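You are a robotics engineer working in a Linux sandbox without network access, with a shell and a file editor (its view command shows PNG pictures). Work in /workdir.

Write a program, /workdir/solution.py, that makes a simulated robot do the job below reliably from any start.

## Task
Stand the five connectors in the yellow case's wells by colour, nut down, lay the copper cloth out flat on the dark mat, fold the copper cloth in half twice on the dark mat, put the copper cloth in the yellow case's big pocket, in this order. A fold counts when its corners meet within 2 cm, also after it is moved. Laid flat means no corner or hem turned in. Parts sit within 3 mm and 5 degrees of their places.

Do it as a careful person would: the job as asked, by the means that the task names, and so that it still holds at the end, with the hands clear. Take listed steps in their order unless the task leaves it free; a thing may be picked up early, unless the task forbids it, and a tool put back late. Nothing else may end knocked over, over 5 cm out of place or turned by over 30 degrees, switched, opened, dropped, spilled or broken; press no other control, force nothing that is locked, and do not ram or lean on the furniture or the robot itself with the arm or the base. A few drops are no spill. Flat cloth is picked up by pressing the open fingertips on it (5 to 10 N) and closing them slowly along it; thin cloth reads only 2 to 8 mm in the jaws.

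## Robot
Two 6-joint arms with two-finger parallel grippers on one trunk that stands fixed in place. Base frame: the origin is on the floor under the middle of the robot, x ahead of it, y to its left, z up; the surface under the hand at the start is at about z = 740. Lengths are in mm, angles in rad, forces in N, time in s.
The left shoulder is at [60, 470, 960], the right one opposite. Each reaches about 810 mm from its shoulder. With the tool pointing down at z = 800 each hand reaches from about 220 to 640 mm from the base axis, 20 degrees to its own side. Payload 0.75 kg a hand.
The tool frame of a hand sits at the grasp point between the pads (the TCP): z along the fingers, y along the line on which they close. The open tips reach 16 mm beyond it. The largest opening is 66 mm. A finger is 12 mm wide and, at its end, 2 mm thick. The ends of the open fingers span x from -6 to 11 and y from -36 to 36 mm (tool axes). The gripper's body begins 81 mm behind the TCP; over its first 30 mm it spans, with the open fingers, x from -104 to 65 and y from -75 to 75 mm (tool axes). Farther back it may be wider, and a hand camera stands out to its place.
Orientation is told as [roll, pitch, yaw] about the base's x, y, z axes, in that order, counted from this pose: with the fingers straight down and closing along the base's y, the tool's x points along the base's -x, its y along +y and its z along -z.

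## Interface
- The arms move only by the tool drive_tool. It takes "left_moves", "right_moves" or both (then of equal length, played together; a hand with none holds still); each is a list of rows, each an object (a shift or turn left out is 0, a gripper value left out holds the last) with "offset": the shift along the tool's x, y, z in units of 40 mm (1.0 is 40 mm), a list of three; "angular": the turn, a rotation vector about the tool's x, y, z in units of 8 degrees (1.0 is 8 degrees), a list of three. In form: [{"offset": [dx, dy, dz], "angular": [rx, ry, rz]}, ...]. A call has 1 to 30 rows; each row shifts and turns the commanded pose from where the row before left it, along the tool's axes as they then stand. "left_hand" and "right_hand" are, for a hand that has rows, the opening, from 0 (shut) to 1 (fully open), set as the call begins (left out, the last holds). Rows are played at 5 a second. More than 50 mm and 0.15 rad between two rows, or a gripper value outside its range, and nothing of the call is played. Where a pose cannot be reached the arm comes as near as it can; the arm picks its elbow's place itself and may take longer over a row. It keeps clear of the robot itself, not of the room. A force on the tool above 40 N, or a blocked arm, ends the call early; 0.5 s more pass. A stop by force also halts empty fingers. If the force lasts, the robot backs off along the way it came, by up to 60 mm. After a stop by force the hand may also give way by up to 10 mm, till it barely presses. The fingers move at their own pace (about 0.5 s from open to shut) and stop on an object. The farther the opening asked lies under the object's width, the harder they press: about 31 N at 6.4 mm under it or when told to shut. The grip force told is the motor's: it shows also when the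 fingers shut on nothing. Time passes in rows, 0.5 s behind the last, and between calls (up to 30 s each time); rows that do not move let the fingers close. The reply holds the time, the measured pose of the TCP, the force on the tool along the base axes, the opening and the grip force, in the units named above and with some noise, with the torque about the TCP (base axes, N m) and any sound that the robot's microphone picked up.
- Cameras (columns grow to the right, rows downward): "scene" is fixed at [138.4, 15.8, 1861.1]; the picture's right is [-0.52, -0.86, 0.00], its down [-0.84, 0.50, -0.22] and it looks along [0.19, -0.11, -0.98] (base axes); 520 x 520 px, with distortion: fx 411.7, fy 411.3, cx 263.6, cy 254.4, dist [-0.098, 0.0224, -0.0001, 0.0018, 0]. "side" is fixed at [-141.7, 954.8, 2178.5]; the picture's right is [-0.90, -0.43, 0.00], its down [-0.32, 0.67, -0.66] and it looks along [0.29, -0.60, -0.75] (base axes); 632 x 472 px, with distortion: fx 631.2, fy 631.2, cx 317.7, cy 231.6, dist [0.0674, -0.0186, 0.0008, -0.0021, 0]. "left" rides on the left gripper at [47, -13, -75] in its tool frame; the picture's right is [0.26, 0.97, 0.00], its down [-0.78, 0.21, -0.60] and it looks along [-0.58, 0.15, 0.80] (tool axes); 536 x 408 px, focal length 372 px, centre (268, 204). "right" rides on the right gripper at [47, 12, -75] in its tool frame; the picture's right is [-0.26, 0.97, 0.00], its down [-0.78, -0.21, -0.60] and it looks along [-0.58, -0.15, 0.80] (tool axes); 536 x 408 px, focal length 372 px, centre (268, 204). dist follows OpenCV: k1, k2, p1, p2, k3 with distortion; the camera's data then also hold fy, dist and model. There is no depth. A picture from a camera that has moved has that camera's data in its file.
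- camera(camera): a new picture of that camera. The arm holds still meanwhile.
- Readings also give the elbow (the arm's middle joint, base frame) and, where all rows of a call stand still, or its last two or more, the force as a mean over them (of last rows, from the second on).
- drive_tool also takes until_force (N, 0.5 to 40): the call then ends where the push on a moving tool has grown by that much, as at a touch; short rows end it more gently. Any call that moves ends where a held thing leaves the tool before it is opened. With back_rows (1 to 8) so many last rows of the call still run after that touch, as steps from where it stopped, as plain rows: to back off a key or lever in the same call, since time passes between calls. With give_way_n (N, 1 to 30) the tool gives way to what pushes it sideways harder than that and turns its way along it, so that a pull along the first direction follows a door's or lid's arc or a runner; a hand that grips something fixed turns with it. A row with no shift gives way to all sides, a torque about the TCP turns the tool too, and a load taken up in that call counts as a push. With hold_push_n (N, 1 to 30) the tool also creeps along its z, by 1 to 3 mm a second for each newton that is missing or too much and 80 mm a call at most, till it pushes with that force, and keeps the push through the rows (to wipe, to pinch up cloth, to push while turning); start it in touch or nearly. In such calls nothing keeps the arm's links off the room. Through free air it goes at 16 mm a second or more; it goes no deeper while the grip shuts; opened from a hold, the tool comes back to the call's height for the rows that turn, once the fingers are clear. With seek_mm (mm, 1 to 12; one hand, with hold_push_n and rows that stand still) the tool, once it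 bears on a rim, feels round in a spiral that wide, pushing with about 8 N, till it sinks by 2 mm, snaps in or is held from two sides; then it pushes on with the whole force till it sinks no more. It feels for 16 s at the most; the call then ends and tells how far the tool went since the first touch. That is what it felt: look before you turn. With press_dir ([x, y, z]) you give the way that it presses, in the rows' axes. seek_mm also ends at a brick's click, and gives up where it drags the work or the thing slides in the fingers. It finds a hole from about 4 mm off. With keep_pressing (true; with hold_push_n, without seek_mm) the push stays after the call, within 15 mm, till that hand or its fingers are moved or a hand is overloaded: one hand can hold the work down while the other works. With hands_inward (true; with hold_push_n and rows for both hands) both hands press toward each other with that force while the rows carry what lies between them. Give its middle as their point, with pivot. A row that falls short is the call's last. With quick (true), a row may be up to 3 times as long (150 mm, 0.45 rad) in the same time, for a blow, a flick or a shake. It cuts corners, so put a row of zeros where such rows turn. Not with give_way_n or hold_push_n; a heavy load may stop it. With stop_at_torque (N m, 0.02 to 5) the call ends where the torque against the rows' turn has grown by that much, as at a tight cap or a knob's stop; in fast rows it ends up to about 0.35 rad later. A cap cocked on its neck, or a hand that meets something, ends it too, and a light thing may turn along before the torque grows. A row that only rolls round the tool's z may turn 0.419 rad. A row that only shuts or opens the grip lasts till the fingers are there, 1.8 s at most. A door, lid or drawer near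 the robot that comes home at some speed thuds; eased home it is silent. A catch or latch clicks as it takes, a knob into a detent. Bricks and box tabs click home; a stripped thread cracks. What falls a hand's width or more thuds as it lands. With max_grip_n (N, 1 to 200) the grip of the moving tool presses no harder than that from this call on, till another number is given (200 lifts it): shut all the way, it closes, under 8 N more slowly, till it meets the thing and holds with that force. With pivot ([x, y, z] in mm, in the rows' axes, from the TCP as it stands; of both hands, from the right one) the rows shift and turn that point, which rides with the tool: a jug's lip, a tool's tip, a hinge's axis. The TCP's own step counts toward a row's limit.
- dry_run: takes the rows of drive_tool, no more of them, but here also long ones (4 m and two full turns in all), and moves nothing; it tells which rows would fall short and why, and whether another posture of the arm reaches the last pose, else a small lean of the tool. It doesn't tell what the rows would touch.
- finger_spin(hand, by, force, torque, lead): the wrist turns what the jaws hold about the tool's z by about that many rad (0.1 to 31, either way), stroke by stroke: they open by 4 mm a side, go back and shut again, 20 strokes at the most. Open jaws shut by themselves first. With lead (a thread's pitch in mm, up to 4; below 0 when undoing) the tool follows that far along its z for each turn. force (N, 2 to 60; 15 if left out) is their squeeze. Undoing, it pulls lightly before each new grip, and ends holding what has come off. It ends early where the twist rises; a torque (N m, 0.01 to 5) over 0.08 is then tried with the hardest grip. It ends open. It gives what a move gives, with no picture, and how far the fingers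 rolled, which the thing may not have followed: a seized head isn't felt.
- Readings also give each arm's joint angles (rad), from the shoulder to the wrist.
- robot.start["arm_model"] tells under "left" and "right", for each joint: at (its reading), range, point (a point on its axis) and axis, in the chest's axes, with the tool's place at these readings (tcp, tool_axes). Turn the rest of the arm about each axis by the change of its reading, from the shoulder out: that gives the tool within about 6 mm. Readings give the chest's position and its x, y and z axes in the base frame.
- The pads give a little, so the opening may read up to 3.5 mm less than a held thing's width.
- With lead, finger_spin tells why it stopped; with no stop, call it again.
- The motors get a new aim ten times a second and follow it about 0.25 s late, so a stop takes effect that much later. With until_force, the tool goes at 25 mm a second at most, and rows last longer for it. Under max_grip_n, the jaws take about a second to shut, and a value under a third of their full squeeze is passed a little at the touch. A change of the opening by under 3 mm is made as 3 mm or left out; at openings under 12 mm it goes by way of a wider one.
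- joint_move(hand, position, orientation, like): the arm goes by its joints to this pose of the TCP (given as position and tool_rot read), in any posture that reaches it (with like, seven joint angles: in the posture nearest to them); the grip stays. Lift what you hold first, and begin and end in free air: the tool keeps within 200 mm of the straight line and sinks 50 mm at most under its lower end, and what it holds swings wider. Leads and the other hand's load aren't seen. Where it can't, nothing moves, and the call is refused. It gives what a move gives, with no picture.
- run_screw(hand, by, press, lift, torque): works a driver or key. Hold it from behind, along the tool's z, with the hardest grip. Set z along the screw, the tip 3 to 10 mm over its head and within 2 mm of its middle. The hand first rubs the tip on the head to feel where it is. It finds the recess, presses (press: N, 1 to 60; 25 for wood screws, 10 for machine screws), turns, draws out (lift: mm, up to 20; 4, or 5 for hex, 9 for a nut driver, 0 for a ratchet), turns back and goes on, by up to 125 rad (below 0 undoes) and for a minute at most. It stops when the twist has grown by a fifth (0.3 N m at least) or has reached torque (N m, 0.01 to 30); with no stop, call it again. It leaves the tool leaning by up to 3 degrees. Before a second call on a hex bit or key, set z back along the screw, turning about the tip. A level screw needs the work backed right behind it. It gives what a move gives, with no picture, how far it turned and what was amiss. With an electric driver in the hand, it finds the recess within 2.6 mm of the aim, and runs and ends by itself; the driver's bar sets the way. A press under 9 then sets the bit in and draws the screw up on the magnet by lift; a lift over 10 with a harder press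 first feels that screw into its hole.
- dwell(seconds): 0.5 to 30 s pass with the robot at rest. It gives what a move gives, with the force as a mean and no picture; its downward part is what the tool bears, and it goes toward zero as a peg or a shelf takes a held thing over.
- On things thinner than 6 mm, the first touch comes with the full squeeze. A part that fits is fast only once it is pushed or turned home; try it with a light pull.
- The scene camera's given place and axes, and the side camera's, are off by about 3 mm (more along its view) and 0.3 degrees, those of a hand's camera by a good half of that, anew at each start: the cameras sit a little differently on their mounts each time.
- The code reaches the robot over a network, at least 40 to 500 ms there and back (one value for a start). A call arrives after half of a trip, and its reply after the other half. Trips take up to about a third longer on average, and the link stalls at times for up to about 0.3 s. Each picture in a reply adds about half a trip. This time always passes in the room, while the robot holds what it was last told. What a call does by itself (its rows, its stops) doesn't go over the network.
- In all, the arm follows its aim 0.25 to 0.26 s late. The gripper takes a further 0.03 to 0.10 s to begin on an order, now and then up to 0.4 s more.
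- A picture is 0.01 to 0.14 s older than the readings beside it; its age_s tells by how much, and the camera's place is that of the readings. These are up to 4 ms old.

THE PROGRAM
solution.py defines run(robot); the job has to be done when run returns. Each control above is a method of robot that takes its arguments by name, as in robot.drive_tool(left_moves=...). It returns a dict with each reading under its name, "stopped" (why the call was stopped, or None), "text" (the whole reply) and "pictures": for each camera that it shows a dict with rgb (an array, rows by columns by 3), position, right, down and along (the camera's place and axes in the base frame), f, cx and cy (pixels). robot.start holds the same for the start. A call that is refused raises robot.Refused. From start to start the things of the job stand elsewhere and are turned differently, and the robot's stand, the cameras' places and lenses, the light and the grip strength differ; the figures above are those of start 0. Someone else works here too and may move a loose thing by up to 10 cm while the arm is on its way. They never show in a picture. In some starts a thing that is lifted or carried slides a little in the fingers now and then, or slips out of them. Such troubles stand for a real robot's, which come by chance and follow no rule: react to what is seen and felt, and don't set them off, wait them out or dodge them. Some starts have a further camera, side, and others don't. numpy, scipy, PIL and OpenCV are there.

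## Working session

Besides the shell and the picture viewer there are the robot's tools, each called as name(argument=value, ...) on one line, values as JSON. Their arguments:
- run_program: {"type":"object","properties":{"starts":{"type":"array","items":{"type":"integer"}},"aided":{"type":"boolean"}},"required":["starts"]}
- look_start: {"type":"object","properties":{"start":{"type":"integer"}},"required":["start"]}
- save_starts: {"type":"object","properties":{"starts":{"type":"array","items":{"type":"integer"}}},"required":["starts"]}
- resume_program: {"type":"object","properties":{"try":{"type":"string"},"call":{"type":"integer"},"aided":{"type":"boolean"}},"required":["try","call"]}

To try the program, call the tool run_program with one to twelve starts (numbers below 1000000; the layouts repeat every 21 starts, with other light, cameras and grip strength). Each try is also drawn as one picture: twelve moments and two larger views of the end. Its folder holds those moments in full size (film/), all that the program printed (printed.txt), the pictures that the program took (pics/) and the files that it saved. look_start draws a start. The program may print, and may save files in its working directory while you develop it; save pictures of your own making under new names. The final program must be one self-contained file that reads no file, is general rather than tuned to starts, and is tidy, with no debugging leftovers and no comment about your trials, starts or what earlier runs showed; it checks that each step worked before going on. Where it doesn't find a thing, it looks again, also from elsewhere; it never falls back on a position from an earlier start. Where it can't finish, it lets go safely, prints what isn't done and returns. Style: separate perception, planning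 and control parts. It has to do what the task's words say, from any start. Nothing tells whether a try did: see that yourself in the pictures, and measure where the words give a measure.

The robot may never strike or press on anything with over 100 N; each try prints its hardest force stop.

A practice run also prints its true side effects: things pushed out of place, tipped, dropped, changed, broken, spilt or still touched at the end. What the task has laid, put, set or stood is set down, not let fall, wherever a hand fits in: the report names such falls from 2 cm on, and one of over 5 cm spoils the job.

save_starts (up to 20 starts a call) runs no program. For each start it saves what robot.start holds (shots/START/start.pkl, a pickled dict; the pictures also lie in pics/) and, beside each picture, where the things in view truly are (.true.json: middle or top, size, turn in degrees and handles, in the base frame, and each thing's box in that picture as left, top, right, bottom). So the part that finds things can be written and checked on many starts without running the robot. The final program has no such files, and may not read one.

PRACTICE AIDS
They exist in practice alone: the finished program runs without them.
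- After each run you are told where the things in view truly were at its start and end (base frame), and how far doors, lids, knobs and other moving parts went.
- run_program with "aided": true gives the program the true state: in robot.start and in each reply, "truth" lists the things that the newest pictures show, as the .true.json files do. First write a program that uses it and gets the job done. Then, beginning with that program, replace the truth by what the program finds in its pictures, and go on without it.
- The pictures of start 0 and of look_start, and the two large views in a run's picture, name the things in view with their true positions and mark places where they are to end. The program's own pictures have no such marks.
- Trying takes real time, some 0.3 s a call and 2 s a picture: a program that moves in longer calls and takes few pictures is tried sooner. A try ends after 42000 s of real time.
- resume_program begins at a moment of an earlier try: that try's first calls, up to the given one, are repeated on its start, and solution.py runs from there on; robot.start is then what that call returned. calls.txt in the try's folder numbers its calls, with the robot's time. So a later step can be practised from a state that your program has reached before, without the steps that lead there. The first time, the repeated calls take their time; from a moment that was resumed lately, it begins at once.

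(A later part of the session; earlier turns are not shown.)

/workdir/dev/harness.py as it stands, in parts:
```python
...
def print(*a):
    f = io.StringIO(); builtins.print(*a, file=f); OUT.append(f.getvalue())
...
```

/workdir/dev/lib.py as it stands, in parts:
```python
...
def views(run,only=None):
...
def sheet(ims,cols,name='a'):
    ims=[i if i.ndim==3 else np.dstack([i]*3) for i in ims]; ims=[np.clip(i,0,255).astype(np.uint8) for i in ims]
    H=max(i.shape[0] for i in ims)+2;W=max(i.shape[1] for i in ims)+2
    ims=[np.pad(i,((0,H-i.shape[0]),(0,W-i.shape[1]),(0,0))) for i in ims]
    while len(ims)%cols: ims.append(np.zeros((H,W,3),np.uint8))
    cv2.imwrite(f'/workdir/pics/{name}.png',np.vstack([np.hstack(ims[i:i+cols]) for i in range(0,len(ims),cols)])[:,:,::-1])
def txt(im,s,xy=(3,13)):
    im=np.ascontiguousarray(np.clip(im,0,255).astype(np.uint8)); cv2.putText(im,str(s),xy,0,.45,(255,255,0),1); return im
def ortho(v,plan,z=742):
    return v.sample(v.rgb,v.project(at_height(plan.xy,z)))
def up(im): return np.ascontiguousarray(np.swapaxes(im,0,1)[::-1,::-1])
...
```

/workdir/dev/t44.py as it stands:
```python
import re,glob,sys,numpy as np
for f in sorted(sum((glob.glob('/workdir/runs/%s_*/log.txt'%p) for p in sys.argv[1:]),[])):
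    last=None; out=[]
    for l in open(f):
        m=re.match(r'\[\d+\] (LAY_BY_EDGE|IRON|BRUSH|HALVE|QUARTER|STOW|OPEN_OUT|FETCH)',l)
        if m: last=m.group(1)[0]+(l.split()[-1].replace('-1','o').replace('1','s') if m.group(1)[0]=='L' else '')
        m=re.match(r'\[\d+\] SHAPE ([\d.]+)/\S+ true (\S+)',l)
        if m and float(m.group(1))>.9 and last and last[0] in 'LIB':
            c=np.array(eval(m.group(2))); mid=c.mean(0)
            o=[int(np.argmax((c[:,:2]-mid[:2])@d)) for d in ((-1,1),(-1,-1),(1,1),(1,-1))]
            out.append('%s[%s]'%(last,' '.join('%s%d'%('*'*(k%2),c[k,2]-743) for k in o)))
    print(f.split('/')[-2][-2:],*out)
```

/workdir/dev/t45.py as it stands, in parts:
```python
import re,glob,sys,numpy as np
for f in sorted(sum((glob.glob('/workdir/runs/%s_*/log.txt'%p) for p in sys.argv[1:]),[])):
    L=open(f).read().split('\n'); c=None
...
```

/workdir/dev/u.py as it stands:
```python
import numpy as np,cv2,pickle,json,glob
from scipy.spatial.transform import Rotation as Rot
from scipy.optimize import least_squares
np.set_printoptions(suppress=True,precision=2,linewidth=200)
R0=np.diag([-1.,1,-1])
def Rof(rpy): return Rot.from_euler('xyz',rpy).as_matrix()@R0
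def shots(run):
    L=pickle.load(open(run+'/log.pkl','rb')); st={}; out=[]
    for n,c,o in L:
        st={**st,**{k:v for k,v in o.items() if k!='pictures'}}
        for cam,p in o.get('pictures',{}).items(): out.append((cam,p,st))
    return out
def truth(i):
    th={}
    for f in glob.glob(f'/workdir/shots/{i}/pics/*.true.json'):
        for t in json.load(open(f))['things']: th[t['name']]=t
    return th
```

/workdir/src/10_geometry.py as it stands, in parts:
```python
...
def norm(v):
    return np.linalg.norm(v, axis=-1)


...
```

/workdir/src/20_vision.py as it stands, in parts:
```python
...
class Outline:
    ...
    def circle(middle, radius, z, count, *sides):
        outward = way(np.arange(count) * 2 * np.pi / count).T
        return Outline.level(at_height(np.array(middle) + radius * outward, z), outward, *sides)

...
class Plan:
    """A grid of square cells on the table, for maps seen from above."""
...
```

View /workdir/pics/a.png

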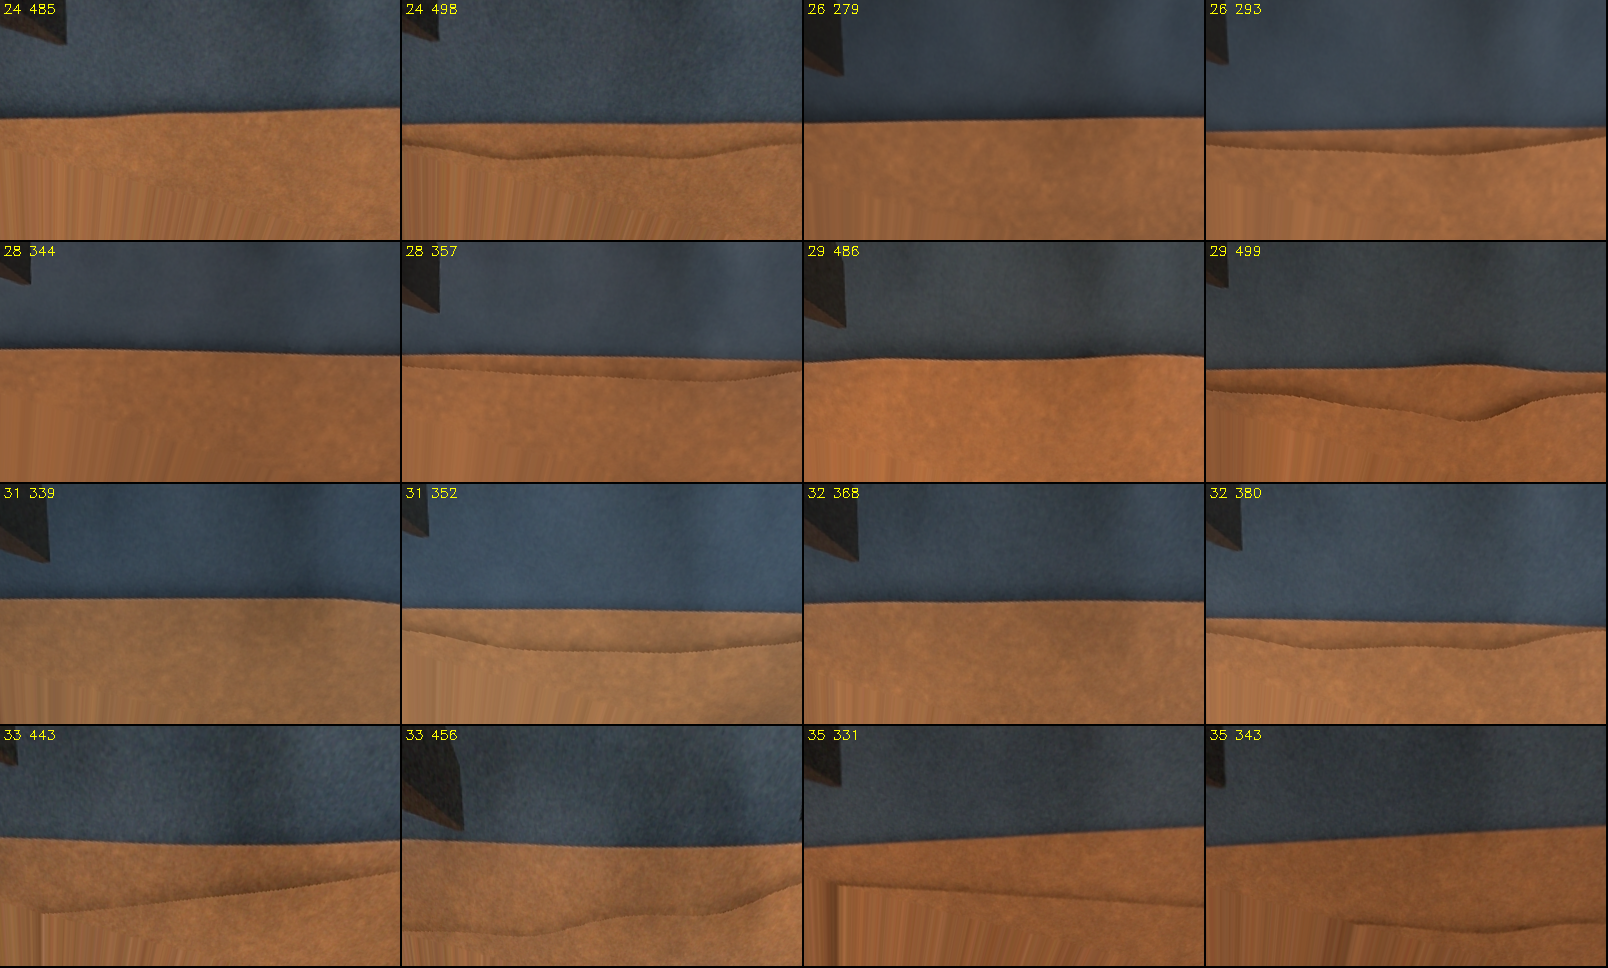

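```bash
cd /workdir/dev; cat > t48.py <<'E'
import re,glob,numpy as np
R=[]
for f in sorted(glob.glob('/workdir/runs/05[567]_*/log.txt')):
    step=''
    for l in open(f):
        m=re.match(r'\[\d+\] ([A-Z_]+) t=',l)
        if m: step=m.group(1)
        if 'touch' in l:
            for h,miss,at,yaw,lean in re.findall(r'([lr]) miss(\S+) at(\S+) yaw (\S+) lean (\d+)',l):
                miss,at=np.array(eval(miss)),np.array(eval(at)); u=at-(60,470 if h=='l' else -470); d=np.linalg.norm(u); u=u/d
                R.append((step,h,miss[:2]@u,miss[1]*u[0]-miss[0]*u[1],miss[2],int(lean),d))
for step in sorted({r[0] for r in R}):
    for h in 'lr':
        a=np.array([r[2:] for r in R if r[0]==step and r[1]==h])
        if len(a): print(step,h,len(a),a.mean(0).round(1),a.std(0).round(1))
E
python3 t48.py; python3 t44.py 057; for s in 48 49 50 51 52 53 54 55 56 57 58 59; do grep -o '^d.*h[0-9]*:' ../runs/057_start$s/printed.txt; done | tr '\n' ' '; grep -h slid ../runs/057_*/log.txt | cut -c1-80 | head -40
```

```text
DRAW_OUT r 84 [ 2.000e+00 -2.000e-01 -7.000e-01  1.090e+01  5.701e+02] [ 1.7  1.1  2.3 13.3 60.7]
FETCH l 3 [ 5.000e-01 -4.000e-01  1.300e+00  0.000e+00  5.434e+02] [ 0.6  0.7  1.9  0.  33.8]
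FETCH r 28 [8.000e-01 7.000e-01 8.000e-01 4.000e-01 5.406e+02] [ 1.6  0.7  1.   2.2 48.8]
HALVE l 41 [ 1.200e+00 -5.000e-01  4.000e-01  0.000e+00  5.111e+02] [ 1.6  0.6  0.8  0.  17.5]
HALVE r 39 [ 1.600e+00  2.000e-01 -3.000e-01  0.000e+00  4.852e+02] [ 1.4  0.6  0.6  0.  17.2]
LAY_AGAIN l 49 [ 2.100e+00 -5.000e-01  9.000e-01  1.060e+01  6.007e+02] [ 1.4  0.7  1.3  7.9 78.9]
LAY_AGAIN r 49 [  1.7   0.7  -0.9   7.4 582.7] [ 1.6  0.8  0.9  5.7 75.5]
LAY_TRIANGLE l 40 [ 1.300e+00 -8.000e-01 -2.000e-01  2.000e+00  5.101e+02] [ 1.2  0.7  1.   0.  23. ]
LAY_TRIANGLE r 25 [  1.6   0.6  -0.6   2.  552.3] [ 1.7  0.7  0.9  0.  25.2]
OPEN_OUT l 105 [ 1.900e+00 -1.000e-01  1.300e+00  6.600e+00  4.952e+02] [  1.8   1.    1.5  10.4 107.6]
QUARTER l 31 [  2.3   0.    1.   23.4 565.7] [ 1.3  0.8  1.4 13.6 12.5]
QUARTER r 54 [2.500e+00 2.000e-01 7.000e-01 8.400e+00 6.075e+02] [ 1.1  1.   0.6  3.2 11.3]
STOW r 7 [1.400e+00 4.000e-01 0.000e+00 7.300e+00 5.015e+02] [ 1.5  0.7  0.9  1.5 12. ]
48 Lt=325[*11 0 0 *10] Lt=383[10 *10 *9 9] I[9 *0 *9 11]
49 Lt=308[36 *5 *0 0] I[4 *5 *0 1]
50 Lt=330[14 *22 *9 1] I[11 *11 *9 5]
51 Lt=s60[18 *8 *11 0] Lt=2s2[*0 21 8 *0] Lt=264[0 *14 *10 0] I[0 *17 *8 0]
52 Lt=s62[13 *0 *21 0] I[12 *0 *14 0]
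53 Lt=s64[13 *6 *0 0] I[11 *7 *0 0] Lt=570[*12 7 1 *11]
54 Lt=363[3 *0 *0 0] I[0 *5 *0 0]
55 Lt=s56[16 *3 *23 0] I[7 *3 *20 0]
56 Lt=s59[19 *17 *0 0] Lt=2s2[*13 22 0 *0] I[*12 7 0 *0]
57 Lt=s80[14 *5 *1 0] Lt=294[0 *10 *24 9] I[0 *9 *18 8]
58 Lt=209[10 *0 *0 0] Lt=267[*13 14 1 *10] I[*11 9 1 *10]
59 Lt=s53[23 *4 *1 0] I[5 *6 *1 0]
d8.0 l0.51 p29 h27: d5.5 l0.51 p29 h27: d8.0 l0.51 p29 h17: d5.5 l0.51 p6 h17: d5.5 l0.51 p29 h17: d5.5 l0.33 p6 h27: d8.0 l0.51 p6 h17: d8.0 l0.51 p6 h17: d5.5 l0.51 p29 h17: d8.0 l0.33 p6 h27: d8.0 l0.51 p6 h17: d8.0 l0.51 p29 h27:    [215] slid l [283,153] miss [0,-1,-2] [5,-5,-2]
   [224] slid l [602,149] miss [1,-1,1] [-11,-20,1]
   [238] slid r [277,-167] miss [-1,0,-1] [7,4,0]
   [187] slid l [284,87] miss [1,0,-1] [8,-3,-1]
   [196] slid l [583,107] miss [4,-1,2] [-2,-7,3]
   [210] slid r [617,-212] miss [2,-1,-1] [-9,18,0]
   [206] slid l [284,156] miss [0,1,-2] [8,-3,-2]
   [220] slid r [285,-160] miss [2,2,-1] [7,7,0]
   [175] slid l [279,159] miss [-1,3,-1] [7,-5,0]
   [189] slid r [271,-161] miss [1,3,0] [6,8,0]
   [198] slid r [574,-186] miss [2,3,-2] [-13,23,-2]
   [121] slid l [300,139] miss [-2,1,1] [5,-5,1]
   [130] slid l [604,138] miss [2,-3,3] [-11,-20,4]
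   [144] slid r [283,-163] miss [1,0,-1] [9,8,-1]
   [153] slid r [605,-187] miss [-1,1,0] [-8,13,0]
   [119] slid l [306,138] miss [1,-2,0] [7,-7,1]
   [133] slid r [277,-165] miss [2,2,-1] [5,5,-1]
   [142] slid r [590,-207] miss [1,1,-2] [-7,13,-2]
   [217] slid l [286,151] miss [1,-1,-2] [8,-4,-2]
   [226] slid l [601,151] miss [1,-1,-1] [-17,-26,0]
   [240] slid r [287,-165] miss [-1,-2,-2] [9,3,-1]
   [249] slid r [607,-170] miss [2,1,1] [-5,12,2]
   [118] slid l [299,151] miss [1,-4,1] [9,-10,1]
   [127] slid l [605,157] miss [1,-1,2] [-10,-17,2]
   [148] slid l [280,108] miss [2,-3,1] [8,-8,2]
   [162] slid r [280,-205] miss [0,1,-1] [4,2,-1]
   [171] slid r [597,-203] miss [0,-1,-2] [-11,21,-1]
   [174] slid l [286,160] miss [-1,1,0] [4,-3,0]
   [183] slid l [604,151] miss [1,0,0] [-6,-14,1]
   [197] slid r [284,-160] miss [-1,-2,-1] [6,1,-1]
   [164] slid l [280,109] miss [1,-1,0] [11,-7,0]
   [178] slid r [284,-210] miss [-1,-1,0] [3,5,0]
   [117] slid l [300,102] miss [0,3,2] [4,-4,2]
   [126] slid l [600,87] miss [2,-3,2] [-7,-15,3]
   [140] slid r [286,-205] miss [1,2,-1] [8,7,-1]
   [149] slid r [608,-229] miss [1,0,-1] [-4,7,-2]
```

```bash
cd /workdir/dev; cat t42.py | head -30; cat > t49.py <<'E'
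from lib import *
import re
# triangles with true corners, the apex taken and the outcome
ims=[]
for r in sorted(sum((glob.glob('/workdir/runs/%s_*'%p) for p in sys.argv[1].split(',')),[])):
    L=[l for l in open(r+'/log.txt') if 'text:' not in l]; r=r.split('/')[-1]
    for i,l in enumerate(L):
        if 'LAY_TRIANGLE' not in l: continue
        rest=''.join(L[i:i+22]); sh=re.findall(r'\[(\d+)\] SHAPE ([\d.]+)/(\S+) true (\S+)',rest)
        if len(sh)<2: continue
        seg=rest[:rest.index('[%s] SHAPE'%sh[1][0])]
        if 'LAY_BY' not in seg and len(sys.argv)<4: continue
        if not (float(sys.argv[2].split('-')[0])<=float(sh[1][1])<=float(sys.argv[2].split('-')[1])): continue
        took=re.findall(r'took \{\w:Tip\((\[[^\]]*\])',seg); gaps=re.findall(r'gaps \[([^\]]*)\]',seg)
        plan=Plan((240,-240),(660,300),1.6)
        for k in (0,1):
            v=views(r,lambda d:d['call']==int(sh[k][0]))
            if not v: continue
            im=txt(up(ortho(v[0],plan)*1.5),'%s %s %s %s'%(r[-2:],sh[k][0],sh[k][2],gaps[-1:] if k==0 else ''))
            def px(p): return (int((300-p[1])/1.6),int((660-p[0])/1.6))
            for j,c in enumerate(eval(sh[k][3])): cv2.putText(im,'%d:%d'%(j,c[2]-743),px(c),0,.4,(0,255,255),1); cv2.circle(im,px(c),2,(0,255,255),-1)
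            if took and k==0: cv2.circle(im,px(eval(took[-1])),6,(255,255,255),1)
            ims.append(im)
sheet(ims,6); print(len(ims))
E
python3 t49.py 056,057 0-0.88
```

```text
from lib import *
# t42.py prefix cols start[:from-to] ... scene pictures at SHAPE moments
import re
ims=[]
for a in sys.argv[3:]:
    s,_,rg=a.partition(':'); lo,hi=map(int,(rg or '0-9999').split('-'))
    run='%s_start%s'%(sys.argv[1],s); log=open('/workdir/runs/'+run+'/log.txt').read()
    steps=[(int(a),b) for a,b in re.findall(r'\[(\d+)\] ([A-Z_]{4,}) ',log) if b not in('SHAPE','SETBACK')]
    calls=[int(a) for a in re.findall(r'\[(\d+)\] SHAPE',log)]
    for v in views(run,lambda d:d['camera']=='scene' and d['call'] in calls and lo<=d['call']<=hi):
        pl=Plan((230,-300),(690,420),2.4) if os.environ.get('W') else Plan((240,-250),(660,230),1.7)
        im=np.clip(ortho(v,pl)*1.5,0,255).astype(np.uint8)
        t=[t for t in v.info['truth'] if 'cloth' in t['name']]
        for j,k in enumerate(t[0]['own_corners'] if t else []):
            cv2.circle(im,tuple(np.rint(pl.to_cells(k)).astype(int)),2,[(0,255,0),(0,255,255),(255,0,255),(255,255,255)][j],1)
        ims.append(txt(up(im),'%s %d %s'%(s,v.call,([b for a,b in steps if a<v.call]or[''])[-1][:8])))
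sheet(ims,int(sys.argv[2]))
20
```

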